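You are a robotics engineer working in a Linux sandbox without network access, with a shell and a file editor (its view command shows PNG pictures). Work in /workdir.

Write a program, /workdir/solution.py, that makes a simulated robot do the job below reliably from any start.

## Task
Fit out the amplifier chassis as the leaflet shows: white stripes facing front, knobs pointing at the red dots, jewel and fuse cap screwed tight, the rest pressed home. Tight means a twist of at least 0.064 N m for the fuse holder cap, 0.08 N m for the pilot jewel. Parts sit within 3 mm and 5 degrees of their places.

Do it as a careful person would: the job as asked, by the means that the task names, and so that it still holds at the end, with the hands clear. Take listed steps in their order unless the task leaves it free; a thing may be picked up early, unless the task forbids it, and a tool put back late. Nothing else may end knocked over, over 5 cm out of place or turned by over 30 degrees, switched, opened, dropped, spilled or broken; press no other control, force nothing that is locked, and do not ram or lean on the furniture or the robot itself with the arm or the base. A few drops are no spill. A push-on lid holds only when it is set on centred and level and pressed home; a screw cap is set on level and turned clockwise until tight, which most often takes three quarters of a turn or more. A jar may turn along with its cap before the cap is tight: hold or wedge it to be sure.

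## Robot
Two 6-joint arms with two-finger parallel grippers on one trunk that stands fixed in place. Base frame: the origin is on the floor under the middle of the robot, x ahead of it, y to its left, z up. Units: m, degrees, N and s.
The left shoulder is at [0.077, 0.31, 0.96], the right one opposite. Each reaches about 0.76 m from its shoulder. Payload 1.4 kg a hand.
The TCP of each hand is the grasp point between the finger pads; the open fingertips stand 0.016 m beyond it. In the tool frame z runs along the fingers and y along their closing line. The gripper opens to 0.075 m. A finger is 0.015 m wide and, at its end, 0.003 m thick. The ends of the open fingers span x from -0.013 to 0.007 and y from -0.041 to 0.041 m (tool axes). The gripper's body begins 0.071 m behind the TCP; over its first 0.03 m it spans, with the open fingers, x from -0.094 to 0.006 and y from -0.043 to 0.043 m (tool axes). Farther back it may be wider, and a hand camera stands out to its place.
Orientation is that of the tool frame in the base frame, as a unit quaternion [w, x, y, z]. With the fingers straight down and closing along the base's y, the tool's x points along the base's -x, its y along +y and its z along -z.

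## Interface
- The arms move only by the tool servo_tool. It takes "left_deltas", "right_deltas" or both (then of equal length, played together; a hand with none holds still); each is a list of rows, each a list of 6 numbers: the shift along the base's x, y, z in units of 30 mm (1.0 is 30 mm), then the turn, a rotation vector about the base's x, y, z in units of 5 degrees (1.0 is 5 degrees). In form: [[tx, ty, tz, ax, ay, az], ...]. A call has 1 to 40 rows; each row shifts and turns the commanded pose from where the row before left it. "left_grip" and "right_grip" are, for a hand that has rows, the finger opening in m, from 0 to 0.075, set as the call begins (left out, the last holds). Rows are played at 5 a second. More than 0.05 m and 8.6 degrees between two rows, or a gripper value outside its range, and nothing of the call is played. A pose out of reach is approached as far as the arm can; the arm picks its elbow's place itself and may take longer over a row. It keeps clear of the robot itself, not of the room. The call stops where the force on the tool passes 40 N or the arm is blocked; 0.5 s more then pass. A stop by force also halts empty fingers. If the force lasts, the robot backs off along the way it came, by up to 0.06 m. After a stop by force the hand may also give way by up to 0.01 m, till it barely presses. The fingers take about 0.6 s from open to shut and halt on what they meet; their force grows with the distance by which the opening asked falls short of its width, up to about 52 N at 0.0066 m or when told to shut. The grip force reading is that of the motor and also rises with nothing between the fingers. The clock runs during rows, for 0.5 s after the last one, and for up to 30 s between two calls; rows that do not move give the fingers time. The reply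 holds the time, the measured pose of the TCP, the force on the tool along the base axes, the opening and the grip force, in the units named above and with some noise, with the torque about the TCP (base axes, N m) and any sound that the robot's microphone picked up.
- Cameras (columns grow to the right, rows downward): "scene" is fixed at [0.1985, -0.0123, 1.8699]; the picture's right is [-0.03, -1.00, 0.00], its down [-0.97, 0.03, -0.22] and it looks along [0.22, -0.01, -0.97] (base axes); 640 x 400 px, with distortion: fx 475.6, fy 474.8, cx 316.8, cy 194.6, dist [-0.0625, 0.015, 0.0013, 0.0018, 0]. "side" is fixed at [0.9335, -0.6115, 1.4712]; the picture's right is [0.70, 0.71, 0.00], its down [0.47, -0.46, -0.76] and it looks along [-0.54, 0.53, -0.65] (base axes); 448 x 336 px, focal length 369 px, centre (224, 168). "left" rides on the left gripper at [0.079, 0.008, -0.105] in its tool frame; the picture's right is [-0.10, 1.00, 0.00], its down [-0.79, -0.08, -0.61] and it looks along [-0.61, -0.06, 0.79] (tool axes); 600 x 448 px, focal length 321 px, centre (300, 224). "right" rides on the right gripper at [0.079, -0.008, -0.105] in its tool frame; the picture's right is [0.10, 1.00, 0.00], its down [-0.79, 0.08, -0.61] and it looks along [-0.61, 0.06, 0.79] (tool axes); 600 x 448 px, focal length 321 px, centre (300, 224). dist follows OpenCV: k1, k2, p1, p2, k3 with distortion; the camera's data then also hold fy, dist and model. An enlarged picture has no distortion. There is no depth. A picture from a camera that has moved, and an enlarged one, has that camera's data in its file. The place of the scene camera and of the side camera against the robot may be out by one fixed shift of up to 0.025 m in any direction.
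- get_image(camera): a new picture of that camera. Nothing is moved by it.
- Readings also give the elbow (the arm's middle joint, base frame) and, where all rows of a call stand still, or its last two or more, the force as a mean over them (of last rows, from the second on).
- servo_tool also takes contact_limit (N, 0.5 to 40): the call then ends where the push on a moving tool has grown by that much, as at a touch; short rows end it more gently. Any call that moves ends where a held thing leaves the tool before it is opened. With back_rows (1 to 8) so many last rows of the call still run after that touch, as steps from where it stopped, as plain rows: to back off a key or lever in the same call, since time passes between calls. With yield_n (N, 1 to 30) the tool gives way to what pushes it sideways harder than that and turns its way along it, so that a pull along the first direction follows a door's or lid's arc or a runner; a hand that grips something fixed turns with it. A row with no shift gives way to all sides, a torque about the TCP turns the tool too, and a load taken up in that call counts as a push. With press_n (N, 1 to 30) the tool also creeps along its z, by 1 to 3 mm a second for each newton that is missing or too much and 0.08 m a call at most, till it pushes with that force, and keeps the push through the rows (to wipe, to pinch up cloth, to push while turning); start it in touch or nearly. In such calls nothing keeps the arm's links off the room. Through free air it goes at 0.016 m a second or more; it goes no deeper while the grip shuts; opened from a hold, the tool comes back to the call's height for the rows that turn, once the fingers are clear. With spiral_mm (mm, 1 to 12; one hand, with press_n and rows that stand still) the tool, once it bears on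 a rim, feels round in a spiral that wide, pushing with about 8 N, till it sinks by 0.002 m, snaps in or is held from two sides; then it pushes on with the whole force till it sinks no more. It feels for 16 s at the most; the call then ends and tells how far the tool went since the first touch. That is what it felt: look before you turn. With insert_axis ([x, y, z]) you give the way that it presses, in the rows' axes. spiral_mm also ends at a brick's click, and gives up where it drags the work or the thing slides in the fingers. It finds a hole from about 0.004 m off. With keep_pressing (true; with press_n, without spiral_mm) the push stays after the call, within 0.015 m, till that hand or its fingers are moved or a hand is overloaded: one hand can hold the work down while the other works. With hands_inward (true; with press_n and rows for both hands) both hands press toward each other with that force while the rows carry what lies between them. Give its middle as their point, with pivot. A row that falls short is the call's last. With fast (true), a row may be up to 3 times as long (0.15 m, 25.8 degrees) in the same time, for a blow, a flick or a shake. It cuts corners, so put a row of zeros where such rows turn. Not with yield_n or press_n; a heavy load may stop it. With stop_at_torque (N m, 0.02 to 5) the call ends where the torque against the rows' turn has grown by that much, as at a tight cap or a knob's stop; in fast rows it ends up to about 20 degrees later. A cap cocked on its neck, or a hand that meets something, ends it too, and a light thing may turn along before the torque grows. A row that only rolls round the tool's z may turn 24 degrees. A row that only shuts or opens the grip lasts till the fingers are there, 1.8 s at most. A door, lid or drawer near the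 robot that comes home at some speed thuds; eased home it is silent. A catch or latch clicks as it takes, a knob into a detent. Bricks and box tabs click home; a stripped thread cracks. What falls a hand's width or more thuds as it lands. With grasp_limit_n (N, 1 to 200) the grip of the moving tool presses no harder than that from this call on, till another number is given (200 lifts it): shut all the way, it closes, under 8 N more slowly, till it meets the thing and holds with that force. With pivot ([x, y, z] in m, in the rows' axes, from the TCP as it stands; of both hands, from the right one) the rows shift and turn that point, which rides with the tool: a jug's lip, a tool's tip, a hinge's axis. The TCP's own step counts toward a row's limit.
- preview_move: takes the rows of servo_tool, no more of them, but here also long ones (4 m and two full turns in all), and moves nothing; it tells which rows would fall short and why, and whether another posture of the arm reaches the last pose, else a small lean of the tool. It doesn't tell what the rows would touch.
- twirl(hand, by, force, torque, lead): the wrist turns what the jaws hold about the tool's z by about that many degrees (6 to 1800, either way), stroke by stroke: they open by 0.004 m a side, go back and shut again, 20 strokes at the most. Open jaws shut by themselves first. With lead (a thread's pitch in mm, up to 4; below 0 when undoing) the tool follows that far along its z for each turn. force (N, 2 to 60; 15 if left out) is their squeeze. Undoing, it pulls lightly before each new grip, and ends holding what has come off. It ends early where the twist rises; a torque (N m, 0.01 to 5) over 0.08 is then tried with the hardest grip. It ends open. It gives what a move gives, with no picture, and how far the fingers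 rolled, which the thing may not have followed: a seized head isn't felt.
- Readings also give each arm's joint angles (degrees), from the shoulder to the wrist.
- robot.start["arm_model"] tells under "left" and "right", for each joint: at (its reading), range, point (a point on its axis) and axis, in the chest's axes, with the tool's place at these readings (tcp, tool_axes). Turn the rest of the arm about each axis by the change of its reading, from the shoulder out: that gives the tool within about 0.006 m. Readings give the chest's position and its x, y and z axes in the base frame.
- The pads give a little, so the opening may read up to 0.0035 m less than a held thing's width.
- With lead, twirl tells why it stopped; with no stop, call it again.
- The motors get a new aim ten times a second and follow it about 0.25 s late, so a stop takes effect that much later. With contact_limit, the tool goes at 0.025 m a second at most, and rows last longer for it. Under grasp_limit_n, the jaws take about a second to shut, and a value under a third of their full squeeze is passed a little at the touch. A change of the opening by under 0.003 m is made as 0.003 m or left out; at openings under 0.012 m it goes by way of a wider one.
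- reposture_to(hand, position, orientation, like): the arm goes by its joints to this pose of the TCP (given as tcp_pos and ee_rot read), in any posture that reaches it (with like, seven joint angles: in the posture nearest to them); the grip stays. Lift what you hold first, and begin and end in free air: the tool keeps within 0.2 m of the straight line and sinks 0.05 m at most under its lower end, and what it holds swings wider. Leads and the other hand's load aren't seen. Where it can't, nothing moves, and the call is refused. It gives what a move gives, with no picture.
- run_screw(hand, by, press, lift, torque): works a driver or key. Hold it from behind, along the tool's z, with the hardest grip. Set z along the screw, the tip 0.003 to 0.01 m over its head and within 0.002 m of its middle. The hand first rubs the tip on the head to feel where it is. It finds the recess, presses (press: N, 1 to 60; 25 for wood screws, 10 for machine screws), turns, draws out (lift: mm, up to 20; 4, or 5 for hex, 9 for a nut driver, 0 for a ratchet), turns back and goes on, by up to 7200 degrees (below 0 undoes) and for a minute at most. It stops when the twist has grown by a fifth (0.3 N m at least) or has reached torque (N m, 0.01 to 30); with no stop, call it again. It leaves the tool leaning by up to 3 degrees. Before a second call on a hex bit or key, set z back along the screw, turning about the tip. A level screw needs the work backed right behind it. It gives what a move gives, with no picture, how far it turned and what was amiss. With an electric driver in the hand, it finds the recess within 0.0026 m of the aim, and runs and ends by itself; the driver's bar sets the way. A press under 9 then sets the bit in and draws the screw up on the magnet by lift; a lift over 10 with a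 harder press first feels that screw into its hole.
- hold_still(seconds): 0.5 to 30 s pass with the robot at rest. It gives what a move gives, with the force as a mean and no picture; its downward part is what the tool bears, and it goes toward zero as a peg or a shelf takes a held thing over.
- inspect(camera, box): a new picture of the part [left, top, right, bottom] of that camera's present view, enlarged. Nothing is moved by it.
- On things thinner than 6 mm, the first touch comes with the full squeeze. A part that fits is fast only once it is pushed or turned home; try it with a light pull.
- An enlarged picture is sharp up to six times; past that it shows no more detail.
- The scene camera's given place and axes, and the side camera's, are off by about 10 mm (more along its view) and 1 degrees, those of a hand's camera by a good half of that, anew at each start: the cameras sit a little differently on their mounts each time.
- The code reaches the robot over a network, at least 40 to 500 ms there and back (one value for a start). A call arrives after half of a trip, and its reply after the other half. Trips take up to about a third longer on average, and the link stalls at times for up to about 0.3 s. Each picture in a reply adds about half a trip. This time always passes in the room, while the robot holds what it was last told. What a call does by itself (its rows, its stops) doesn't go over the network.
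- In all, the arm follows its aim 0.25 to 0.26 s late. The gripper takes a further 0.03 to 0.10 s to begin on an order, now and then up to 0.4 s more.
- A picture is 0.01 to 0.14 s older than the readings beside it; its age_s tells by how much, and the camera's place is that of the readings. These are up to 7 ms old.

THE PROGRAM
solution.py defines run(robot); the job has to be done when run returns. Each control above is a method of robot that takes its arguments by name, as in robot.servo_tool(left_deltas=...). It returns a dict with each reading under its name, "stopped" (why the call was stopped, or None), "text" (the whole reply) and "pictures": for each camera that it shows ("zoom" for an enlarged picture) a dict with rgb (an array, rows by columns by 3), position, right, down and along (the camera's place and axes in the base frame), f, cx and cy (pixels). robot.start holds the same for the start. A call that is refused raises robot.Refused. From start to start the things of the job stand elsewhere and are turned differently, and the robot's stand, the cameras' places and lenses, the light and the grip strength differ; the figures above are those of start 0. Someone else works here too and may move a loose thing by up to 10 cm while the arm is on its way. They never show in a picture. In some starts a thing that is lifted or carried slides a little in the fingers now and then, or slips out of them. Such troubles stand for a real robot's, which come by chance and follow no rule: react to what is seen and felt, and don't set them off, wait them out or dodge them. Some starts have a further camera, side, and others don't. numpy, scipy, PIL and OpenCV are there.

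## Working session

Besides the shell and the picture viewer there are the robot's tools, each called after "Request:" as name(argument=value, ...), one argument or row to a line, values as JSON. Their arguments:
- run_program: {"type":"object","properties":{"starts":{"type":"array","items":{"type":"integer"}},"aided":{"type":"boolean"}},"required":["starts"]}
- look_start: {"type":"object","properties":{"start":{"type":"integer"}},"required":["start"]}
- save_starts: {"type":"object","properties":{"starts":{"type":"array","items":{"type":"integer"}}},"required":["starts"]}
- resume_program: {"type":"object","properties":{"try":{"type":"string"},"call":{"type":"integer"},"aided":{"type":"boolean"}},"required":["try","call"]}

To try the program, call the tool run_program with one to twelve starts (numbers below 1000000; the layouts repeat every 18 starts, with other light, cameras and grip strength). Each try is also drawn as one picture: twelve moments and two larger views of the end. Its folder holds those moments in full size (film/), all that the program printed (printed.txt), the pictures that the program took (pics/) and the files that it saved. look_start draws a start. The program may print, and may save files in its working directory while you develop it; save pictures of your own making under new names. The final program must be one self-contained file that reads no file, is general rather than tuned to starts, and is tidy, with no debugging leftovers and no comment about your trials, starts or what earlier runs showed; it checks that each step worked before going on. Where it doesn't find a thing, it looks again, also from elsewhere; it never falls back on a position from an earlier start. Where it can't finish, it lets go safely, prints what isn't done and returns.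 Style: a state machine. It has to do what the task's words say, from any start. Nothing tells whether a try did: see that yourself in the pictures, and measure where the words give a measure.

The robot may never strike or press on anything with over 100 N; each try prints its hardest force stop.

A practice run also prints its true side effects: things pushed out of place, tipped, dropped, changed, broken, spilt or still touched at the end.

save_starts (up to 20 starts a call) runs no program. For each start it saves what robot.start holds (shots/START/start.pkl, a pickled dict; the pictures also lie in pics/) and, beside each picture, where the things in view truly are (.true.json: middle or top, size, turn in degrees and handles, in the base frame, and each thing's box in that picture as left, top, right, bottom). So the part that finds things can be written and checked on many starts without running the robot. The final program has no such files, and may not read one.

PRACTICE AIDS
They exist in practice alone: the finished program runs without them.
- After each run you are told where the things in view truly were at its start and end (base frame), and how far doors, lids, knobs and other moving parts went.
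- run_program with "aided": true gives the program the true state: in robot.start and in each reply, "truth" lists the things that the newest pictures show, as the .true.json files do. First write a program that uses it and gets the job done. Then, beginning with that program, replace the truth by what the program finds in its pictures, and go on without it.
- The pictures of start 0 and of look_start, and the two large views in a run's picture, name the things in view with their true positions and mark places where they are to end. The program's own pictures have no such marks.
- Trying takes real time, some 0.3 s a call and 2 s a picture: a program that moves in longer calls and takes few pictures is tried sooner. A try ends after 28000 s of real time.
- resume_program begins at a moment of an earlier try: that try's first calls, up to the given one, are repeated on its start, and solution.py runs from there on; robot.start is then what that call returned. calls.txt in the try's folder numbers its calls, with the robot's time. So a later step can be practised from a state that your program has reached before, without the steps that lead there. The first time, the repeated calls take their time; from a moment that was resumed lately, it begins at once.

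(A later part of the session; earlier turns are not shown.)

Request:
run_program(
  starts=[112,113,114,115,116,117,118,119,120,121,122,123],
  aided=true,
)

```text
start 112: the program ran to its end; ended at 1778 s after 1160 calls; force stops 0; side effects: none; picture: runs/035_start112/film.png
truly, at the start (base frame, m): mains fuse middle [0.463, -0.195, 0.761], turned -90.0 degrees; rectifier tube middle [0.583, 0.4, 0.801], turned -90.0 degrees; power tube middle [0.68, 0.327, 0.755], turned 169.0 degrees; power tube middle [0.503, 0.31, 0.791], turned -90.0 degrees; preamp tube middle [0.356, 0.486, 0.75], turned 130.0 degrees; preamp tube middle [0.412, 0.468, 0.75], turned 61.0 degrees; preamp tube middle [0.643, 0.446, 0.75], turned -1.0 degrees; tube shield middle [0.677, -0.228, 0.754], turned 63.0 degrees; tube shield middle [0.596, -0.167, 0.769], turned -131.0 degrees; tube shield middle [0.346, -0.366, 0.754], turned -178.0 degrees; can capacitor middle [0.503, 0.4, 0.786], turned -90.0 degrees; pilot bulb middle [0.463, -0.275, 0.76], turned -90.0 degrees; fuse holder cap middle [0.403, -0.215, 0.766], turned -90.0 degrees; pilot jewel middle [0.403, -0.3, 0.772], turned -90.0 degrees; pointer knob middle [0.525, -0.195, 0.765], turned -90.0 degrees; pointer knob middle [0.525, -0.255, 0.765], turned -90.0 degrees
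truly, at the end (base frame, m): rectifier tube middle [0.645, 0.1, 0.854], turned -90.0 degrees; power tube middle [0.645, -0.024, 0.844], turned -90.0 degrees; power tube middle [0.645, 0.038, 0.844], turned -90.0 degrees; preamp tube middle [0.583, 0.07, 0.829], turned 159.0 degrees; preamp tube middle [0.583, 0.007, 0.829], turned 137.0 degrees; preamp tube middle [0.583, -0.056, 0.829], turned 154.0 degrees; tube shield middle [0.583, -0.056, 0.83], turned -28.0 degrees; tube shield middle [0.583, 0.007, 0.83], turned 173.0 degrees; tube shield middle [0.583, 0.07, 0.83], turned 156.0 degrees; can capacitor middle [0.573, 0.175, 0.839], turned -91.0 degrees; fuse holder cap middle [0.517, 0.2, 0.812], turned -36.0 degrees; pilot jewel middle [0.523, 0.125, 0.818], turned -104.0 degrees; pointer knob middle [0.525, -0.086, 0.81], turned -91.0 degrees; pointer knob middle [0.525, -0.024, 0.81], turned -90.0 degrees; pointer knob middle [0.525, 0.038, 0.81], turned -92.0 degrees
The chassis is fitted out.

start 113: the program ran to its end; ended at 2040 s after 1059 calls; force stops 0; side effects: none; picture: runs/035_start113/film.png
truly, at the start (base frame, m): mains fuse middle [0.463, -0.195, 0.761], turned -90.0 degrees; rectifier tube middle [0.583, 0.4, 0.801], turned -90.0 degrees; power tube middle [0.583, 0.31, 0.791], turned -90.0 degrees; power tube middle [0.503, 0.31, 0.791], turned -90.0 degrees; preamp tube middle [0.575, 0.479, 0.75], turned 130.0 degrees; preamp tube middle [0.332, 0.346, 0.75], turned -91.0 degrees; preamp tube middle [0.447, 0.478, 0.75], turned 139.0 degrees; tube shield middle [0.652, -0.201, 0.762], turned 74.0 degrees; tube shield middle [0.585, -0.228, 0.77], turned -68.0 degrees; tube shield middle [0.601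, -0.384, 0.754], turned 1.0 degrees; can capacitor middle [0.503, 0.4, 0.786], turned -90.0 degrees; pilot bulb middle [0.463, -0.275, 0.76], turned -90.0 degrees; fuse holder cap middle [0.422, -0.205, 0.766], turned 18.0 degrees; pilot jewel middle [0.403, -0.3, 0.772], turned -90.0 degrees; pointer knob middle [0.525, -0.195, 0.765], turned -90.0 degrees; pointer knob middle [0.513, -0.262, 0.765], turned 127.0 degrees
truly, at the end (base frame, m): rectifier tube middle [0.645, 0.1, 0.854], turned -90.0 degrees; power tube middle [0.645, -0.024, 0.844], turned -91.0 degrees; power tube middle [0.645, 0.038, 0.844], turned -89.0 degrees; preamp tube middle [0.583, -0.056, 0.829], turned -164.0 degrees; preamp tube middle [0.583, 0.07, 0.829], turned -174.0 degrees; preamp tube middle [0.583, 0.007, 0.829], turned -74.0 degrees; tube shield middle [0.583, 0.07, 0.83], turned -130.0 degrees; tube shield middle [0.583, 0.007, 0.83], turned 140.0 degrees; tube shield middle [0.583, -0.056, 0.83], turned 143.0 degrees; can capacitor middle [0.573, 0.175, 0.839], turned -91.0 degrees; pilot bulb middle [0.523, 0.125, 0.812], turned -9.0 degrees; fuse holder cap middle [0.517, 0.2, 0.812], turned 68.0 degrees; pilot jewel middle [0.523, 0.125, 0.818], turned 16.0 degrees; pointer knob middle [0.525, -0.024, 0.81], turned -90.0 degrees; pointer knob middle [0.525, -0.086, 0.81], turned -89.0 degrees; pointer knob middle [0.525, 0.038, 0.81], turned -91.0 degrees
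The chassis is fitted out.

start 114: the program ran to its end; ended at 1945 s after 1248 calls; force stops 0; side effects: none; picture: runs/035_start114/film.png
truly, at the start (base frame, m): mains fuse middle [0.463, -0.145, 0.761], turned -90.0 degrees; rectifier tube middle [0.585, 0.529, 0.758], turned 179.0 degrees; power tube middle [0.682, 0.386, 0.755], turned 87.0 degrees; power tube middle [0.489, 0.357, 0.791], turned -91.0 degrees; preamp tube middle [0.398, 0.511, 0.75], turned -4.0 degrees; preamp tube middle [0.482, 0.516, 0.75], turned 147.0 degrees; preamp tube middle [0.32, 0.346, 0.75], turned 162.0 degrees; tube shield middle [0.636, -0.146, 0.766], turned -1.0 degrees; tube shield middle [0.585, -0.219, 0.77], turned -141.0 degrees; tube shield middle [0.499, -0.32, 0.754], turned 178.0 degrees; can capacitor middle [0.491, 0.447, 0.786], turned -91.0 degrees; pilot bulb middle [0.463, -0.225, 0.76], turned -90.0 degrees; fuse holder cap middle [0.403, -0.165, 0.766], turned -90.0 degrees; pilot jewel middle [0.403, -0.25, 0.772], turned -90.0 degrees; pointer knob middle [0.529, -0.158, 0.765], turned -31.0 degrees; pointer knob middle [0.525, -0.205, 0.765], turned -90.0 degrees
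truly, at the end (base frame, m): rectifier tube middle [0.645, 0.15, 0.854], turned -91.0 degrees; power tube middle [0.645, 0.026, 0.844], turned -90.0 degrees; power tube middle [0.645, 0.088, 0.844], turned -90.0 degrees; preamp tube middle [0.583, -0.006, 0.829], turned -132.0 degrees; preamp tube middle [0.583, 0.12, 0.829], turned 161.0 degrees; preamp tube middle [0.583, 0.057, 0.829], turned -176.0 degrees; tube shield middle [0.583, -0.006, 0.83], turned 115.0 degrees; tube shield middle [0.583, 0.12, 0.83], turned 114.0 degrees; tube shield middle [0.583, 0.057, 0.83], turned 153.0 degrees; can capacitor middle [0.573, 0.225, 0.839], turned -90.0 degrees; fuse holder cap middle [0.517, 0.25, 0.812], turned -47.0 degrees; pilot jewel middle [0.523, 0.175, 0.818], turned -44.0 degrees; pointer knob middle [0.525, -0.036, 0.81], turned -91.0 degrees; pointer knob middle [0.525, 0.026, 0.81], turned -90.0 degrees; pointer knob middle [0.525, 0.088, 0.81], turned -91.0 degrees
The chassis is fitted out.

start 115: the program ran to its end; ended at 1963 s after 1282 calls; force stops 0; side effects: none; picture: runs/035_start115/film.png
truly, at the start (base frame, m): mains fuse middle [0.446, -0.205, 0.761], turned -88.0 degrees; rectifier tube middle [0.547, 0.485, 0.758], turned 176.0 degrees; power tube middle [0.674, 0.332, 0.755], turned 146.0 degrees; power tube middle [0.486, 0.305, 0.791], turned -88.0 degrees; preamp tube middle [0.4, 0.483, 0.75], turned 27.0 degrees; preamp tube middle [0.395, 0.347, 0.779], turned -88.0 degrees; preamp tube middle [0.397, 0.287, 0.779], turned -88.0 degrees; tube shield middle [0.668, -0.202, 0.753], turned 171.0 degrees; tube shield middle [0.626, -0.176, 0.763], turned 63.0 degrees; tube shield middle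 [0.557, -0.452, 0.754], turned -57.0 degrees; can capacitor middle [0.483, 0.395, 0.786], turned -88.0 degrees; pilot bulb middle [0.45, -0.285, 0.76], turned -88.0 degrees; fuse holder cap middle [0.398, -0.213, 0.766], turned 160.0 degrees; pilot jewel middle [0.391, -0.312, 0.772], turned -88.0 degrees; pointer knob middle [0.509, -0.202, 0.765], turned -88.0 degrees; pointer knob middle [0.496, -0.249, 0.765], turned 60.0 degrees
truly, at the end (base frame, m): rectifier tube middle [0.645, 0.1, 0.854], turned -91.0 degrees; power tube middle [0.645, -0.024, 0.844], turned -91.0 degrees; power tube middle [0.645, 0.038, 0.844], turned -89.0 degrees; preamp tube middle [0.583, -0.056, 0.829], turned -179.0 degrees; preamp tube middle [0.583, 0.007, 0.829], turned -74.0 degrees; preamp tube middle [0.583, 0.07, 0.829], turned -38.0 degrees; tube shield middle [0.583, -0.056, 0.83], turned 171.0 degrees; tube shield middle [0.583, 0.007, 0.83], turned 62.0 degrees; tube shield middle [0.583, 0.07, 0.83], turned 66.0 degrees; can capacitor middle [0.573, 0.175, 0.839], turned -90.0 degrees; fuse holder cap middle [0.517, 0.2, 0.812], turned -148.0 degrees; pilot jewel middle [0.523, 0.125, 0.818], turned 16.0 degrees; pointer knob middle [0.525, -0.024, 0.81], turned -91.0 degrees; pointer knob middle [0.525, -0.086, 0.81], turned -89.0 degrees; pointer knob middle [0.525, 0.038, 0.81], turned -91.0 degrees
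The chassis is fitted out.

start 116: the program ran to its end; ended at 1744 s after 1156 calls; force stops 0; side effects: none; picture: runs/035_start116/film.png
truly, at the start (base frame, m): mains fuse middle [0.463, -0.192, 0.761], turned -90.0 degrees; rectifier tube middle [0.583, 0.4, 0.801], turned -90.0 degrees; power tube middle [0.669, 0.333, 0.755], turned -36.0 degrees; power tube middle [0.503, 0.31, 0.791], turned -90.0 degrees; preamp tube middle [0.591, 0.485, 0.75], turned 127.0 degrees; preamp tube middle [0.373, 0.465, 0.75], turned 104.0 degrees; preamp tube middle [0.538, 0.488, 0.75], turned -162.0 degrees; tube shield middle [0.62, -0.206, 0.769], turned 129.0 degrees; tube shield middle [0.675, -0.247, 0.754], turned 23.0 degrees; tube shield middle [0.515, -0.412, 0.754], turned 60.0 degrees; can capacitor middle [0.503, 0.4, 0.786], turned -90.0 degrees; pilot bulb middle [0.462, -0.272, 0.76], turned -90.0 degrees; fuse holder cap middle [0.402, -0.212, 0.766], turned -90.0 degrees; pilot jewel middle [0.402, -0.297, 0.772], turned -90.0 degrees; pointer knob middle [0.525, -0.193, 0.765], turned -90.0 degrees; pointer knob middle [0.525, -0.253, 0.765], turned -90.0 degrees
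truly, at the end (base frame, m): rectifier tube middle [0.645, 0.1, 0.854], turned -90.0 degrees; power tube middle [0.645, -0.024, 0.844], turned -89.0 degrees; power tube middle [0.645, 0.038, 0.844], turned -90.0 degrees; preamp tube middle [0.583, -0.056, 0.829], turned 175.0 degrees; preamp tube middle [0.583, 0.07, 0.829], turned 154.0 degrees; preamp tube middle [0.583, 0.007, 0.829], turned -151.0 degrees; tube shield middle [0.583, 0.07, 0.83], turned -178.0 degrees; tube shield middle [0.583, -0.056, 0.83], turned 175.0 degrees; tube shield middle [0.583, 0.007, 0.83], turned 106.0 degrees; can capacitor middle [0.573, 0.175, 0.839], turned -90.0 degrees; fuse holder cap middle [0.517, 0.2, 0.812], turned -36.0 degrees; pilot jewel middle [0.523, 0.125, 0.818], turned -97.0 degrees; pointer knob middle [0.525, -0.086, 0.81], turned -91.0 degrees; pointer knob middle [0.525, -0.024, 0.81], turned -90.0 degrees; pointer knob middle [0.525, 0.038, 0.81], turned -91.0 degrees
The chassis is fitted out.

start 117: the program ran to its end; ended at 828 s after 458 calls; force stops 0; side effects: none; picture: runs/035_start117/film.png
truly, at the start (base frame, m): mains fuse middle [0.463, -0.245, 0.761], turned -90.0 degrees; rectifier tube middle [0.531, 0.471, 0.758], turned 164.0 degrees; power tube middle [0.656, 0.306, 0.756], turned 114.0 degrees; power tube middle [0.503, 0.26, 0.791], turned -90.0 degrees; preamp tube middle [0.543, 0.408, 0.75], turned 88.0 degrees; preamp tube middle [0.377, 0.435, 0.75], turned 26.0 degrees; preamp tube middle [0.586, 0.43, 0.75], turned 94.0 degrees; tube shield middle [0.673, -0.212, 0.754], turned -174.0 degrees; tube shield middle [0.67, -0.302, 0.754], turned -115.0 degrees; tube shield middle [0.368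, -0.431, 0.754], turned -56.0 degrees; can capacitor middle [0.503, 0.35, 0.786], turned -90.0 degrees; fuse holder cap middle [0.42, -0.248, 0.766], turned 5.0 degrees; pilot jewel middle [0.427, -0.333, 0.767], turned -45.0 degrees; pointer knob middle [0.525, -0.245, 0.765], turned -90.0 degrees; pointer knob middle [0.525, -0.305, 0.765], turned -90.0 degrees; pointer knob middle [0.525, -0.365, 0.765], turned -90.0 degrees
truly, at the end (base frame, m): rectifier tube middle [0.645, 0.05, 0.854], turned -90.0 degrees; power tube middle [0.371, -0.103, 0.755], turned -154.0 degrees; power tube middle [0.645, -0.012, 0.844], turned -91.0 degrees; preamp tube middle [0.543, 0.408, 0.75], turned 88.0 degrees; preamp tube middle [0.377, 0.435, 0.75], turned 26.0 degrees; preamp tube middle [0.586, 0.43, 0.75], turned 94.0 degrees; tube shield middle [0.673, -0.212, 0.754], turned -174.0 degrees; tube shield middle [0.67, -0.302, 0.754], turned -115.0 degrees; tube shield middle [0.368, -0.431, 0.754], turned -56.0 degrees; can capacitor middle [0.503, 0.35, 0.786], turned -90.0 degrees; fuse holder cap middle [0.42, -0.248, 0.766], turned 5.0 degrees; pilot jewel middle [0.427, -0.333, 0.767], turned -45.0 degrees; pointer knob middle [0.525, -0.245, 0.765], turned -90.0 degrees; pointer knob middle [0.525, -0.305, 0.765], turned -90.0 degrees; pointer knob middle [0.525, -0.365, 0.765], turned -90.0 degrees
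Not done: power tube, preamp tube, preamp tube, preamp tube, tube shield, tube shield, tube shield, pilot bulb, mains fuse, can capacitor, pilot jewel, fuse holder cap, pointer knob, pointer knob, pointer knob

start 118: the program ran to its end; ended at 1933 s after 1348 calls; force stops 0; side effects: none; picture: runs/035_start118/film.png
truly, at the start (base frame, m): mains fuse middle [0.463, -0.195, 0.761], turned -90.0 degrees; rectifier tube middle [0.611, 0.515, 0.759], turned 77.0 degrees; power tube middle [0.656, 0.267, 0.755], turned -55.0 degrees; power tube middle [0.503, 0.31, 0.791], turned -90.0 degrees; preamp tube middle [0.339, 0.358, 0.75], turned -90.0 degrees; preamp tube middle [0.469, 0.482, 0.75], turned -130.0 degrees; preamp tube middle [0.369, 0.462, 0.75], turned 179.0 degrees; tube shield middle [0.682, -0.169, 0.754], turned -116.0 degrees; tube shield middle [0.603, -0.148, 0.754], turned 92.0 degrees; tube shield middle [0.58, -0.335, 0.769], turned 137.0 degrees; can capacitor middle [0.503, 0.4, 0.786], turned -90.0 degrees; pilot bulb middle [0.463, -0.275, 0.76], turned -90.0 degrees; fuse holder cap middle [0.384, -0.215, 0.766], turned -27.0 degrees; pilot jewel middle [0.407, -0.314, 0.768], turned 36.0 degrees; pointer knob middle [0.525, -0.195, 0.765], turned -90.0 degrees; pointer knob middle [0.525, -0.255, 0.765], turned -90.0 degrees
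truly, at the end (base frame, m): rectifier tube middle [0.645, 0.1, 0.854], turned -90.0 degrees; power tube middle [0.645, -0.024, 0.844], turned -91.0 degrees; power tube middle [0.645, 0.038, 0.844], turned -90.0 degrees; preamp tube middle [0.583, -0.056, 0.829], turned 170.0 degrees; preamp tube middle [0.583, 0.07, 0.829], turned 153.0 degrees; preamp tube middle [0.583, 0.007, 0.829], turned -135.0 degrees; tube shield middle [0.583, 0.007, 0.83], turned 149.0 degrees; tube shield middle [0.583, -0.056, 0.83], turned 35.0 degrees; tube shield middle [0.583, 0.07, 0.83], turned -164.0 degrees; can capacitor middle [0.573, 0.175, 0.839], turned -89.0 degrees; fuse holder cap middle [0.517, 0.2, 0.812], turned 27.0 degrees; pilot jewel middle [0.523, 0.125, 0.818], turned -149.0 degrees; pointer knob middle [0.525, -0.086, 0.81], turned -91.0 degrees; pointer knob middle [0.525, -0.024, 0.81], turned -91.0 degrees; pointer knob middle [0.525, 0.038, 0.81], turned -91.0 degrees
The chassis is fitted out.

start 119: the program ran to its end; ended at 1968 s after 1268 calls; force stops 0; side effects: none; picture: runs/035_start119/film.png
truly, at the start (base frame, m): mains fuse middle [0.463, -0.295, 0.761], turned -90.0 degrees; rectifier tube middle [0.583, 0.3, 0.801], turned -90.0 degrees; power tube middle [0.671, 0.213, 0.755], turned 180.0 degrees; power tube middle [0.503, 0.21, 0.791], turned -90.0 degrees; preamp tube middle [0.537, 0.376, 0.75], turned -135.0 degrees; preamp tube middle [0.468, 0.388, 0.75], turned 76.0 degrees; preamp tube middle [0.383, 0.364, 0.75], turned 100.0 degrees; tube shield middle [0.665, -0.357, 0.754], turned -138.0 degrees; tube shield middle [0.657, -0.308, 0.753], turned -86.0 degrees; tube shield middle [0.327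, -0.424, 0.761], turned -142.0 degrees; can capacitor middle [0.503, 0.3, 0.786], turned -90.0 degrees; pilot bulb middle [0.463, -0.375, 0.76], turned -90.0 degrees; fuse holder cap middle [0.403, -0.315, 0.766], turned -90.0 degrees; pilot jewel middle [0.389, -0.385, 0.767], turned -115.0 degrees; pointer knob middle [0.525, -0.295, 0.765], turned -90.0 degrees; pointer knob middle [0.525, -0.355, 0.765], turned -90.0 degrees
truly, at the end (base frame, m): rectifier tube middle [0.645, 0.0, 0.854], turned -91.0 degrees; power tube middle [0.645, -0.124, 0.844], turned -89.0 degrees; power tube middle [0.645, -0.062, 0.844], turned -91.0 degrees; preamp tube middle [0.583, -0.156, 0.829], turned -173.0 degrees; preamp tube middle [0.583, -0.03, 0.829], turned 170.0 degrees; preamp tube middle [0.583, -0.093, 0.829], turned 165.0 degrees; tube shield middle [0.583, -0.156, 0.83], turned -131.0 degrees; tube shield middle [0.583, -0.093, 0.83], turned 175.0 degrees; tube shield middle [0.583, -0.03, 0.83], turned -147.0 degrees; can capacitor middle [0.573, 0.075, 0.839], turned -90.0 degrees; fuse holder cap middle [0.517, 0.1, 0.812], turned 14.0 degrees; pilot jewel middle [0.523, 0.025, 0.818], turned -130.0 degrees; pointer knob middle [0.525, -0.062, 0.81], turned -91.0 degrees; pointer knob middle [0.525, -0.124, 0.81], turned -91.0 degrees; pointer knob middle [0.525, -0.186, 0.81], turned -90.0 degrees
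The chassis is fitted out.

start 120: the program ran to its end; ended at 2131 s after 1306 calls; force stops 0; side effects: none; picture: runs/035_start120/film.png
truly, at the start (base frame, m): rectifier tube middle [0.568, 0.299, 0.801], turned -89.0 degrees; power tube middle [0.68, 0.229, 0.755], turned -6.0 degrees; power tube middle [0.49, 0.207, 0.791], turned -89.0 degrees; preamp tube middle [0.502, 0.379, 0.75], turned 45.0 degrees; preamp tube middle [0.392, 0.378, 0.75], turned -27.0 degrees; preamp tube middle [0.322, 0.253, 0.75], turned 77.0 degrees; tube shield middle [0.683, -0.355, 0.754], turned 135.0 degrees; tube shield middle [0.605, -0.346, 0.77], turned -168.0 degrees; tube shield middle [0.342, -0.295, 0.77], turned -171.0 degrees; can capacitor middle [0.488, 0.297, 0.786], turned -89.0 degrees; pilot bulb middle [0.453, -0.377, 0.76], turned -88.0 degrees; fuse holder cap middle [0.391, -0.319, 0.766], turned -88.0 degrees; pilot jewel middle [0.393, -0.404, 0.772], turned -88.0 degrees; pointer knob middle [0.513, -0.295, 0.765], turned -88.0 degrees; pointer knob middle [0.514, -0.355, 0.765], turned -88.0 degrees; pointer knob middle [0.507, -0.425, 0.765], turned 14.0 degrees
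truly, at the end (base frame, m): rectifier tube middle [0.645, 0.0, 0.854], turned -90.0 degrees; power tube middle [0.645, -0.124, 0.844], turned -91.0 degrees; power tube middle [0.645, -0.062, 0.844], turned -90.0 degrees; preamp tube middle [0.583, -0.03, 0.829], turned 105.0 degrees; preamp tube middle [0.583, -0.093, 0.829], turned 176.0 degrees; preamp tube middle [0.583, -0.156, 0.829], turned -169.0 degrees; tube shield middle [0.582, -0.157, 0.83], turned -94.0 degrees; tube shield middle [0.583, -0.093, 0.83], turned 165.0 degrees; tube shield middle [0.583, -0.03, 0.83], turned -150.0 degrees; can capacitor middle [0.573, 0.075, 0.839], turned -90.0 degrees; fuse holder cap middle [0.517, 0.1, 0.812], turned -100.0 degrees; pilot jewel middle [0.523, 0.025, 0.818], turned -84.0 degrees; pointer knob middle [0.525, -0.062, 0.81], turned -91.0 degrees; pointer knob middle [0.525, -0.124, 0.81], turned -91.0 degrees; pointer knob middle [0.525, -0.186, 0.81], turned -91.0 degrees
The chassis is fitted out.

start 121: the program ran to its end; ended at 1955 s after 1208 calls; force stops 0; side effects: none; picture: runs/035_start121/film.png
truly, at the start (base frame, m): mains fuse middle [0.463, -0.195, 0.761], turned -90.0 degrees; rectifier tube middle [0.451, 0.47, 0.758], turned -4.0 degrees; power tube middle [0.665, 0.356, 0.755], turned -175.0 degrees; power tube middle [0.508, 0.311, 0.791], turned -87.0 degrees; preamp tube middle [0.367, 0.465, 0.75], turned 151.0 degrees; preamp tube middle [0.416, 0.351, 0.779], turned -87.0 degrees; preamp tube middle [0.325, 0.303, 0.75], turned -141.0 degrees; tube shield middle [0.649, -0.26, 0.754], turned -87.0 degrees; tube shield middle [0.659, -0.185, 0.754], turned -74.0 degrees; tube shield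 middle [0.574, -0.324, 0.77], turned 132.0 degrees; can capacitor middle [0.503, 0.401, 0.786], turned -87.0 degrees; pilot bulb middle [0.463, -0.275, 0.76], turned -90.0 degrees; fuse holder cap middle [0.403, -0.215, 0.766], turned -90.0 degrees; pilot jewel middle [0.403, -0.3, 0.772], turned -90.0 degrees; pointer knob middle [0.525, -0.195, 0.765], turned -90.0 degrees; pointer knob middle [0.506, -0.248, 0.765], turned 6.0 degrees
truly, at the end (base frame, m): mains fuse middle [0.516, 0.2, 0.802], turned -46.0 degrees; rectifier tube middle [0.645, 0.1, 0.854], turned -90.0 degrees; power tube middle [0.645, -0.024, 0.844], turned -90.0 degrees; power tube middle [0.645, 0.038, 0.844], turned -90.0 degrees; preamp tube middle [0.583, 0.007, 0.829], turned 148.0 degrees; preamp tube middle [0.583, 0.07, 0.829], turned -59.0 degrees; preamp tube middle [0.583, -0.056, 0.829], turned -148.0 degrees; tube shield middle [0.583, 0.007, 0.83], turned 118.0 degrees; tube shield middle [0.583, -0.056, 0.83], turned 179.0 degrees; tube shield middle [0.583, 0.07, 0.83], turned 171.0 degrees; can capacitor middle [0.573, 0.175, 0.839], turned -89.0 degrees; pilot bulb middle [0.523, 0.125, 0.812], turned -9.0 degrees; fuse holder cap middle [0.517, 0.2, 0.812], turned -36.0 degrees; pilot jewel middle [0.523, 0.125, 0.818], turned -104.0 degrees; pointer knob middle [0.525, 0.038, 0.81], turned -90.0 degrees; pointer knob middle [0.525, -0.086, 0.81], turned -91.0 degrees
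The chassis is fitted out.

start 122: the program ran to its end; ended at 2162 s after 1225 calls; force stops 0; side effects: none; picture: runs/035_start122/film.png
truly, at the start (base frame, m): mains fuse middle [0.463, -0.195, 0.761], turned -90.0 degrees; rectifier tube middle [0.395, 0.481, 0.758], turned -10.0 degrees; power tube middle [0.648, 0.305, 0.755], turned 165.0 degrees; power tube middle [0.483, 0.297, 0.791], turned -90.0 degrees; preamp tube middle [0.573, 0.464, 0.75], turned 179.0 degrees; preamp tube middle [0.394, 0.342, 0.779], turned -90.0 degrees; preamp tube middle [0.393, 0.282, 0.779], turned -90.0 degrees; tube shield middle [0.652, -0.255, 0.753], turned -30.0 degrees; tube shield middle [0.595, -0.208, 0.77], turned 103.0 degrees; tube shield middle [0.637, -0.333, 0.768], turned -77.0 degrees; can capacitor middle [0.484, 0.387, 0.786], turned -90.0 degrees; pilot bulb middle [0.463, -0.275, 0.76], turned -90.0 degrees; fuse holder cap middle [0.403, -0.215, 0.766], turned -90.0 degrees; pilot jewel middle [0.403, -0.3, 0.772], turned -90.0 degrees; pointer knob middle [0.525, -0.195, 0.765], turned -90.0 degrees; pointer knob middle [0.525, -0.255, 0.765], turned -90.0 degrees
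truly, at the end (base frame, m): rectifier tube middle [0.645, 0.1, 0.854], turned -91.0 degrees; power tube middle [0.645, 0.038, 0.844], turned -89.0 degrees; power tube middle [0.645, -0.024, 0.844], turned -89.0 degrees; preamp tube middle [0.583, -0.056, 0.829], turned -144.0 degrees; preamp tube middle [0.583, 0.07, 0.829], turned -62.0 degrees; preamp tube middle [0.583, 0.007, 0.829], turned -59.0 degrees; tube shield middle [0.583, -0.056, 0.83], turned 176.0 degrees; tube shield middle [0.583, 0.007, 0.83], turned 111.0 degrees; tube shield middle [0.583, 0.07, 0.83], turned 175.0 degrees; can capacitor middle [0.574, 0.175, 0.84], turned -90.0 degrees; fuse holder cap middle [0.517, 0.2, 0.812], turned -38.0 degrees; pilot jewel middle [0.523, 0.125, 0.818], turned 13.0 degrees; pointer knob middle [0.525, -0.086, 0.81], turned -91.0 degrees; pointer knob middle [0.525, -0.024, 0.81], turned -91.0 degrees; pointer knob middle [0.525, 0.038, 0.81], turned -90.0 degrees
The chassis is fitted out.

start 123: the program ran to its end; ended at 2061 s after 1295 calls; force stops 0; side effects: none; picture: runs/035_start123/film.png
truly, at the start (base frame, m): mains fuse middle [0.449, -0.207, 0.761], turned -87.0 degrees; rectifier tube middle [0.39, 0.478, 0.758], turned -3.0 degrees; power tube middle [0.583, 0.31, 0.791], turned -90.0 degrees; power tube middle [0.503, 0.31, 0.791], turned -90.0 degrees; preamp tube middle [0.324, 0.427, 0.75], turned 170.0 degrees; preamp tube middle [0.474, 0.478, 0.75], turned 117.0 degrees; preamp tube middle [0.413, 0.295, 0.779], turned -90.0 degrees; tube shield middle [0.601, -0.217, 0.77], turned -2.0 degrees; tube shield middle [0.578, -0.259, 0.787], turned -87.0 degrees; tube shield middle [0.625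, -0.417, 0.754], turned 107.0 degrees; can capacitor middle [0.503, 0.4, 0.786], turned -90.0 degrees; pilot bulb middle [0.454, -0.286, 0.76], turned -87.0 degrees; fuse holder cap middle [0.391, -0.23, 0.766], turned -87.0 degrees; pilot jewel middle [0.396, -0.315, 0.772], turned -87.0 degrees; pointer knob middle [0.512, -0.203, 0.765], turned -87.0 degrees; pointer knob middle [0.515, -0.263, 0.765], turned -87.0 degrees
truly, at the end (base frame, m): rectifier tube middle [0.645, 0.1, 0.854], turned -91.0 degrees; power tube middle [0.645, -0.024, 0.844], turned -91.0 degrees; power tube middle [0.645, 0.038, 0.844], turned -90.0 degrees; preamp tube middle [0.583, 0.007, 0.829], turned -156.0 degrees; preamp tube middle [0.583, -0.056, 0.829], turned 84.0 degrees; preamp tube middle [0.583, 0.07, 0.829], turned -155.0 degrees; tube shield middle [0.583, -0.056, 0.83], turned 73.0 degrees; tube shield middle [0.583, 0.007, 0.83], turned -14.0 degrees; tube shield middle [0.583, 0.07, 0.83], turned -86.0 degrees; can capacitor middle [0.573, 0.175, 0.839], turned -90.0 degrees; fuse holder cap middle [0.517, 0.2, 0.812], turned -33.0 degrees; pilot jewel middle [0.523, 0.125, 0.818], turned -44.0 degrees; pointer knob middle [0.525, 0.038, 0.81], turned -91.0 degrees; pointer knob middle [0.525, -0.024, 0.81], turned -91.0 degrees; pointer knob middle [0.525, -0.086, 0.81], turned -90.0 degrees
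The chassis is fitted out.
```

```bash
cd /workdir/runs; for d in 035_*; do echo "$d snaps $(grep -c '>>>.*snap' $d/trace.txt) thud $(grep -c '>>>.*thud' $d/trace.txt) | $(grep '^!!' $d/trace.txt | cut -c4-60 | tr '\n' ';' | cut -c1-330)"; done; grep -n '^==' 035_start117/trace.txt | cut -c1-60 | sed -n 8,60p | tr '\n' ';'
```

```text
035_start112 snaps 14 thud 0 | Stopped stopped in row 8 (left hand): the held thing left;
035_start113 snaps 14 thud 0 | 
035_start114 snaps 14 thud 0 | 
035_start115 snaps 14 thud 0 | Stopped stopped in row 5 (left hand): the held thing left;Stopped stopped in row 6 (left hand): the held thing left;Trouble something is in the hand's way #883 ;Trouble something is in the hand's way #889 ;
035_start116 snaps 14 thud 0 | 
035_start117 snaps 2 thud 0 | Stopped stopped in row 9 (left hand): the held thing left;Trouble something is in the hand's way #426 ;
035_start118 snaps 14 thud 0 | Trouble something is in the hand's way #113 ;Trouble no place to look from #124 ;Trouble the part can't go in as it is held #1050 ;
035_start119 snaps 14 thud 0 | Trouble the fingers missed the part #176 ;
035_start120 snaps 15 thud 0 | Trouble the part can't go in as it is held #768 ;
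035_start121 snaps 14 thud 0 | Trouble something is in the hand's way #92 ;
035_start122 snaps 14 thud 0 | 
035_start123 snaps 14 thud 0 | Trouble something is in the hand's way #596 ;Trouble something is in the hand's way #693 ;Trouble the part can't go in as it is held #720 ;
65:== pick rectifier tube #84 t=147;73:== seat rectifier tube #92 t=166;84:== inspect rectifier tube #108 t=194;89:== fasten rectifier tube #111 t=197;97:== inspect rectifier tube #122 t=215;102:== fasten rectifier tube #125 t=218;110:== inspect rectifier tube #134 t=229;115:== fasten rectifier tube #137 t=231;128:== inspect rectifier tube #148 t=246;133:== tick_off rectifier tube #151 t=248;134:== survey power tube #151 t=248;136:== choose power tube #160 t=254;142:== pick power tube #162 t=254;150:== seat power tube #170 t=268;163:== inspect power tube #188 t=296;168:== fasten power tube #191 t=298;176:== inspect power tube #202 t=317;181:== fasten power tube #205 t=319;194:== inspect power tube #216 t=334;199:== tick_off power tube #219 t=336;200:== survey power tube #219 t=336;202:== choose power tube #228 t=343;204:== pick power tube #228 t=343;212:== put_down power tube #236 t=358;214:== recover power tube #238 t=361;215:== survey power tube #240 t=363;218:== choose power tube #249 t=369;222:== pick power tube #250 t=369;225:== survey power tube #252 t=379;256:== choose power tube #261 t=386;260:== pick power tube #262 t=386;263:== survey power tube #264 t=408;294:== choose power tube #273 t=414;298:== pick power tube #274 t=414;301:== survey power tube #276 t=437;332:== choose power tube #285 t=444;336:== pick power tube #286 t=444;339:== choose power tube #288 t=468;341:== pick power tube #288 t=468;344:== survey power tube #290 t=476;375:== choose power tube #299 t=481;378:== survey power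 tube #300 t=481;409:== choose power tube #307 t=481;412:== survey power tube #308 t=481;443:== choose power tube #315 t=481;446:== survey power tube #316 t=481;477:== choose power tube #323 t=481;478:== look_around power tube #323 t=481;480:== choose power tube #325 t=556;481:== look_around power tube #325 t=556;485:== choose power tube #330 t=568;487:== pick power tube #330 t=568;490:== survey power tube #332 t=573;
```

```bash
cd /workdir/runs; sed -n 202,224p 035_start117/trace.txt | cut -c1-190; echo ...; awk 'NR>224' 035_start117/trace.txt | grep -v -e 'gone' -e '  search [^p]' -e 'search p[^o]' -e refit -e bead | cut -c1-165 | head -90
```

```text
== choose power tube #228 t=343
plan power tube [ 72. 307. -42.] left slant 56 tool [-5.  0. 26.] roll 0.17 start 0.68 total 3.76 via [-210.    0.  -42.] [-0.9  0.5  0. ]
== pick power tube #228 t=343
  refit power tube [ 71.5 307.2 -42.3] ax [-0.39  0.92 -0.03] e0.28 c0.66 s1.00 moved [-0.4  0.  -0.4] 1d ERR [ 0.5  1.2 -0.3] tilt 92/92 yaw 114.0
  seen power tube [ 70.6 308.8 -41.3] ax [-0.4   0.92 -0.01] e0.25 c0.57 s1.00 moved [-0.9  1.5  1.1] 1d ERR [-0.4  2.8  0.7] tilt 91/92 yaw 114.0
    approach 36 off [ 0.2  1.9  3.3 -0.1 -0.1 -0.1]
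    approach 23 off [-2.3 -0.7 -1.9 -0.   0.1 -0.2]
    approach 11 off [ 0.8  1.   1.2 -0.2 -0.2  0.3]
    approach 0 off [-0.5 -0.4 -0.6  0.1 -0.1  0.1]
  grip 30.6 of 31.6 off [ 0.5 -0.6 -0.4  0.   0.1  0. ]
== put_down power tube #236 t=358
!! Stopped stopped in row 9 (left hand): the held thing left the tool; the commanded pose is now the measured one #238 
== recover power tube #238 t=361
== survey power tube #240 t=363
  drift 61 [[0.1, 0.1], [-0.0, 0.1]]
  search power tube [-96.3 222.2 -26.9] ax [-0.01 -0.99 -0.1 ] e0.09 c0.43 s0.98 ERR [ -0.3  16.2 -21.9] tilt 96/134 yaw 111.0
== choose power tube #249 t=369
  refit power tube [-93.4 215.4 -27.9] ax [0.2  0.97 0.15] e0.09 c0.53 s0.96 moved [ 2.8 -6.8 -1. ] 177d ERR [  2.6   9.4 -22.9] tilt 81/134 yaw 111.0
  seen power tube [-93.2 215.3 -28.2] ax [0.19 0.97 0.15] e0.10 c0.53 s0.93 moved [ 0.3 -0.1 -0.3] 1d ERR [  2.8   9.3 -23.2] tilt 81/134 yaw 111.0
plan power tube [-93. 215. -28.] left slant 80 tool [-6.  0. 67.] roll -0.00 start 0.16 total 3.22 via [-210.    0.  -42.] [-0.9  0.5  0. ]
== pick power tube #250 t=369
  refit power tube [-95.8 215.9 -27.9] ax [0.18 0.97 0.14] e0.04 c0.40 s1.00 moved [-2.3  0.5  0. ] 2d ERR [  0.2   9.9 -22.9] tilt 82/134 yaw 111.0
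  seen power tube [-96.1 215.7 -28.9] ax [0.18 0.97 0.15] e0.06 c0.25 s1.00 moved [-0.3 -0.2 -1. ] 0d ERR [ -0.1   9.7 -23.9] tilt 81/134 yaw 111.0
...
== survey power tube #252 t=379
  drift 61 [[0.1, 0.1], [-0.0, 0.1]]
  search power tube [-96.2 204.4  15.1] ax [-0.06  1.   -0.04] e0.15 c0.53 s1.00 ERR [-0.2 -1.6 20.1] tilt 92/134 yaw 111.0
  search pointer knob [ -61.4 -305.1  -33. ] ax [0. 0. 1.] e0.22 c0.96 s1.00 ERR [-1.4 -0.1  0. ] tilt 0/0 yaw -90.0
  search pointer knob [ -61.5 -365.3  -33. ] ax [0. 0. 1.] e0.21 c0.97 s1.00 ERR [-1.5 -0.3  0. ] tilt 0/0 yaw -90.0
  search pointer knob [ -61.5 -245.6  -33. ] ax [0. 0. 1.] e0.21 c0.96 s1.00 ERR [-1.5 -0.6  0. ] tilt 0/0 yaw -90.0
== choose power tube #261 t=386
  seen power tube [-95.3 204.3  13.3] ax [-0.01  0.99 -0.11] e0.12 c0.52 s0.97 moved [ 0.1 -0.1 -0.1] 1d ERR [ 0.7 -1.7 18.3] tilt 96/134 yaw 111.0
plan power tube [-95. 204.  13.] left slant 56 tool [-8.  0. 29.] roll -0.00 start 0.50 total 3.02 direct
== pick power tube #262 t=386
  seen power tube [-94.3 202.9  11.6] ax [-0.02  0.98 -0.19] e0.07 c0.44 s1.00 moved [ 0.8 -1.4 -0.9] 4d ERR [ 1.7 -3.1 16.6] tilt 101/134 yaw 111.0
== survey power tube #264 t=408
  drift 61 [[0.1, 0.1], [-0.0, 0.1]]
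  search power tube [-95.7 200.7 -13.5] ax [0. 0. 1.] e0.09 c0.97 s1.00 ERR [ 0.3 -5.3 -8.5] tilt 0/134 yaw 111.0
  search pointer knob [ -61.4 -305.1  -33. ] ax [0. 0. 1.] e0.22 c0.96 s1.00 ERR [-1.4 -0.1  0. ] tilt 0/0 yaw -90.0
  search pointer knob [ -61.6 -365.3  -33. ] ax [0. 0. 1.] e0.21 c0.97 s1.00 ERR [-1.6 -0.3  0. ] tilt 0/0 yaw -90.0
  search pointer knob [ -61.5 -245.5  -33. ] ax [0. 0. 1.] e0.21 c0.96 s1.00 ERR [-1.5 -0.5  0. ] tilt 0/0 yaw -90.0
== choose power tube #273 t=414
  seen power tube [-95.3 201.1 -13.3] ax [-0.03 -0.03  1.  ] e0.10 c0.94 s1.00 moved [0.7 1.2 0.2] 3d ERR [ 0.7 -4.9 -8.3] tilt 2/134 yaw 111.0
plan power tube [-96. 200. -14.] right slant 49 tool [-1.  0. 67.] roll 0.00 start 0.15 total 0.67 direct
== pick power tube #274 t=414
  seen power tube [-97.5 208.9  -7. ] ax [ 0.01 -0.02  1.  ] e0.05 c0.49 s0.96 moved [-0.6 -0.1  1.5] 1d ERR [-1.5  2.9 -2. ] tilt 1/134 yaw 111.0
== survey power tube #276 t=437
  drift 61 [[0.1, 0.1], [-0.0, 0.1]]
  search power tube [-91.  183.1  15.7] ax [-0.24  0.97 -0.03] e0.14 c0.33 s1.00 ERR [  5.  -22.9  20.7] tilt 92/134 yaw 111.0
  search pointer knob [ -61.4 -305.2  -33. ] ax [0. 0. 1.] e0.22 c0.96 s1.00 ERR [-1.4 -0.2  0. ] tilt 0/0 yaw -90.0
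  search pointer knob [ -61.6 -365.3  -33. ] ax [0. 0. 1.] e0.21 c0.97 s1.00 ERR [-1.6 -0.3  0. ] tilt 0/0 yaw -90.0
  search pointer knob [ -61.5 -245.5  -33. ] ax [0. 0. 1.] e0.21 c0.96 s1.00 ERR [-1.5 -0.5  0. ] tilt 0/0 yaw -90.0
== choose power tube #285 t=444
  seen power tube [-93.  194.7  13. ] ax [ 0.14 -0.99  0.09] e0.09 c0.48 s0.96 moved [0.5 0.2 0.1] 1d ERR [  3.  -11.3  18. ] tilt 85/134 yaw 111.0
plan power tube [-93. 194.  13.] left slant 63 tool [-1.  0. 57.] roll 0.17 start 0.31 total 1.25 direct
== pick power tube #286 t=444
  seen power tube [-95.7 203.7  12.5] ax [-0.15  0.97 -0.18] e0.09 c0.48 s1.00 moved [-0.  -0.3  1.1] 1d ERR [ 0.3 -2.3 17.5] tilt 100/134 yaw 111.0
== choose power tube #288 t=468
plan power tube [-96. 204.  11.] left slant 56 tool [-8.  0. 29.] roll 0.00 start 0.63 total 3.14 direct
== pick power tube #288 t=468
  seen power tube [-93.1 199.3   7.6] ax [ 0.01 -0.96  0.29] e0.06 c0.50 s1.00 moved [ 1.4 -0.  -0.7] 2d ERR [ 2.9 -6.7 12.6] tilt 73/134 yaw 111.0
== survey power tube #290 t=476
  drift 61 [[0.1, 0.1], [-0.0, 0.1]]
  search power tube [-66.1 198.  -42.1] ax [ 1.    0.02 -0.01] e0.15 c0.24 s1.00 ERR [ 29.9  -8.  -37.1] tilt 90/134 yaw 111.0
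  search pointer knob [ -61.4 -305.1  -33. ] ax [0. 0. 1.] e0.22 c0.96 s1.00 ERR [-1.4 -0.1  0. ] tilt 0/0 yaw -90.0
  search pointer knob [ -61.5 -365.3  -33. ] ax [0. 0. 1.] e0.21 c0.97 s1.00 ERR [-1.5 -0.3  0. ] tilt 0/0 yaw -90.0
  search pointer knob [ -61.5 -245.5  -33. ] ax [0. 0. 1.] e0.21 c0.96 s1.00 ERR [-1.5 -0.5  0. ] tilt 0/0 yaw -90.0
== choose power tube #299 t=481
  seen power tube [-77.7 196.6 -42.3] ax [ 1.    0.   -0.01] e0.14 c0.19 s0.93 moved [-0.3 -0.1 -0.2] 0d ERR [ 18.3  -9.4 -37.3] tilt 90/134 yaw 111.0
== survey power tube #300 t=481
  drift 61 [[0.1, 0.1], [-0.0, 0.1]]
  search power tube [-93.9 184.  -13.5] ax [0. 0. 1.] e0.18 c0.68 s0.85 ERR [  2.1 -22.   -8.5] tilt 0/134 yaw 111.0
  search pointer knob [ -61.4 -305.1  -33. ] ax [0. 0. 1.] e0.22 c0.96 s1.00 ERR [-1.4 -0.1  0. ] tilt 0/0 yaw -90.0
  search pointer knob [ -61.6 -365.3  -33. ] ax [0. 0. 1.] e0.21 c0.96 s1.00 ERR [-1.6 -0.3  0. ] tilt 0/0 yaw -90.0
  search pointer knob [ -61.5 -245.5  -33. ] ax [0. 0. 1.] e0.21 c0.96 s1.00 ERR [-1.5 -0.5  0. ] tilt 0/0 yaw -90.0
== choose power tube #307 t=481
  seen power tube [-95.8 196.4 -13.4] ax [-0.   -0.01  1.  ] e0.07 c0.94 s0.94 moved [0.1 0.4 0.1] 1d ERR [ 0.2 -9.6 -8.4] tilt 1/134 yaw 111.0
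== survey power tube #308 t=481
  drift 61 [[0.1, 0.1], [-0.0, 0.1]]
  search power tube [-90.9 183.4  15.8] ax [-0.24  0.97 -0.02] e0.14 c0.32 s0.99 ERR [  5.1 -22.6  20.8] tilt 91/134 yaw 111.0
  search pointer knob [ -61.4 -305.1  -33. ] ax [0. 0. 1.] e0.22 c0.96 s1.00 ERR [-1.4 -0.1  0. ] tilt 0/0 yaw -90.0
  search pointer knob [ -61.6 -365.2  -33. ] ax [0. 0. 1.] e0.21 c0.97 s1.00 ERR [-1.6 -0.2  0. ] tilt 0/0 yaw -90.0
  search pointer knob [ -61.6 -245.5  -33. ] ax [0. 0. 1.] e0.21 c0.96 s1.00 ERR [-1.6 -0.5  0. ] tilt 0/0 yaw -90.0
== choose power tube #315 t=481
  seen power tube [-93.5 194.5  13.3] ax [ 0.09 -0.99  0.07] e0.08 c0.50 s0.99 moved [ 0.  -0.1  0. ] 1d ERR [  2.5 -11.5  18.3] tilt 86/134 yaw 111.0
== survey power tube #316 t=481
  drift 61 [[0.1, 0.1], [-0.0, 0.1]]
  search power tube none
  search pointer knob [ -61.4 -305.1  -33. ] ax [0. 0. 1.] e0.22 c0.96 s1.00 ERR [-1.4 -0.1  0. ] tilt 0/0 yaw -90.0
  search pointer knob [ -61.6 -365.3  -33. ] ax [0. 0. 1.] e0.21 c0.97 s1.00 ERR [-1.6 -0.3  0. ] tilt 0/0 yaw -90.0
  search pointer knob [ -61.4 -245.5  -33. ] ax [0. 0. 1.] e0.22 c0.96 s1.00 ERR [-1.4 -0.5  0. ] tilt 0/0 yaw -90.0
== choose power tube #323 t=481
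== look_around power tube #323 t=481
  search power tube none
== choose power tube #325 t=556
== look_around power tube #325 t=556
  search power tube [-107.7  200.6  -28.2] ax [0.28 0.96 0.03] e0.11 c0.72 s0.95 ERR [-11.7  -5.4 -23.2] tilt 88/134 yaw 111.0
  seen power tube [-106.   206.5  -28.1] ax [0.33 0.94 0.09] e0.08 c0.69 s0.97 moved [0.1 0.1 0.3] 2d ERR [-10.    0.5 -23.1] tilt 85/134 yaw 111.0
== choose power tube #330 t=568
plan power tube [-106.  206.  -28.] left slant 80 tool [-6.  0. 67.] roll -0.00 start 0.21 total 3.27 via [-210.    0.  -42.] [-0.9  0.5  0. ]
== pick power tube #330 t=568
  seen power tube [-100.4  203.2  -28.5] ax [0.26 0.95 0.15] e0.06 c0.33 s0.91 moved [ 2.8 -2.6  0.4] 2d ERR [ -4.4  -2.8 -23.5] tilt 82/134 yaw 111.0
== survey power tube #332 t=573
  drift 61 [[0.1, 0.1], [-0.0, 0.1]]
  search power tube none
  search pointer knob [ -61.4 -305.2  -33. ] ax [0. 0. 1.] e0.22 c0.96 s1.00 ERR [-1.4 -0.2  0. ] tilt 0/0 yaw -90.0
  search pointer knob [ -61.6 -365.2  -33. ] ax [0. 0. 1.] e0.21 c0.96 s1.00 ERR [-1.6 -0.2  0. ] tilt 0/0 yaw -90.0
  search pointer knob [ -61.6 -245.6  -33. ] ax [0. 0. 1.] e0.21 c0.95 s1.00 ERR [-1.6 -0.6  0. ] tilt 0/0 yaw -90.0
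== choose power tube #341 t=580
== look_around power tube #341 t=580
  search power tube none
== choose power tube #343 t=602
== look_around power tube #343 t=602
  search power tube none
```

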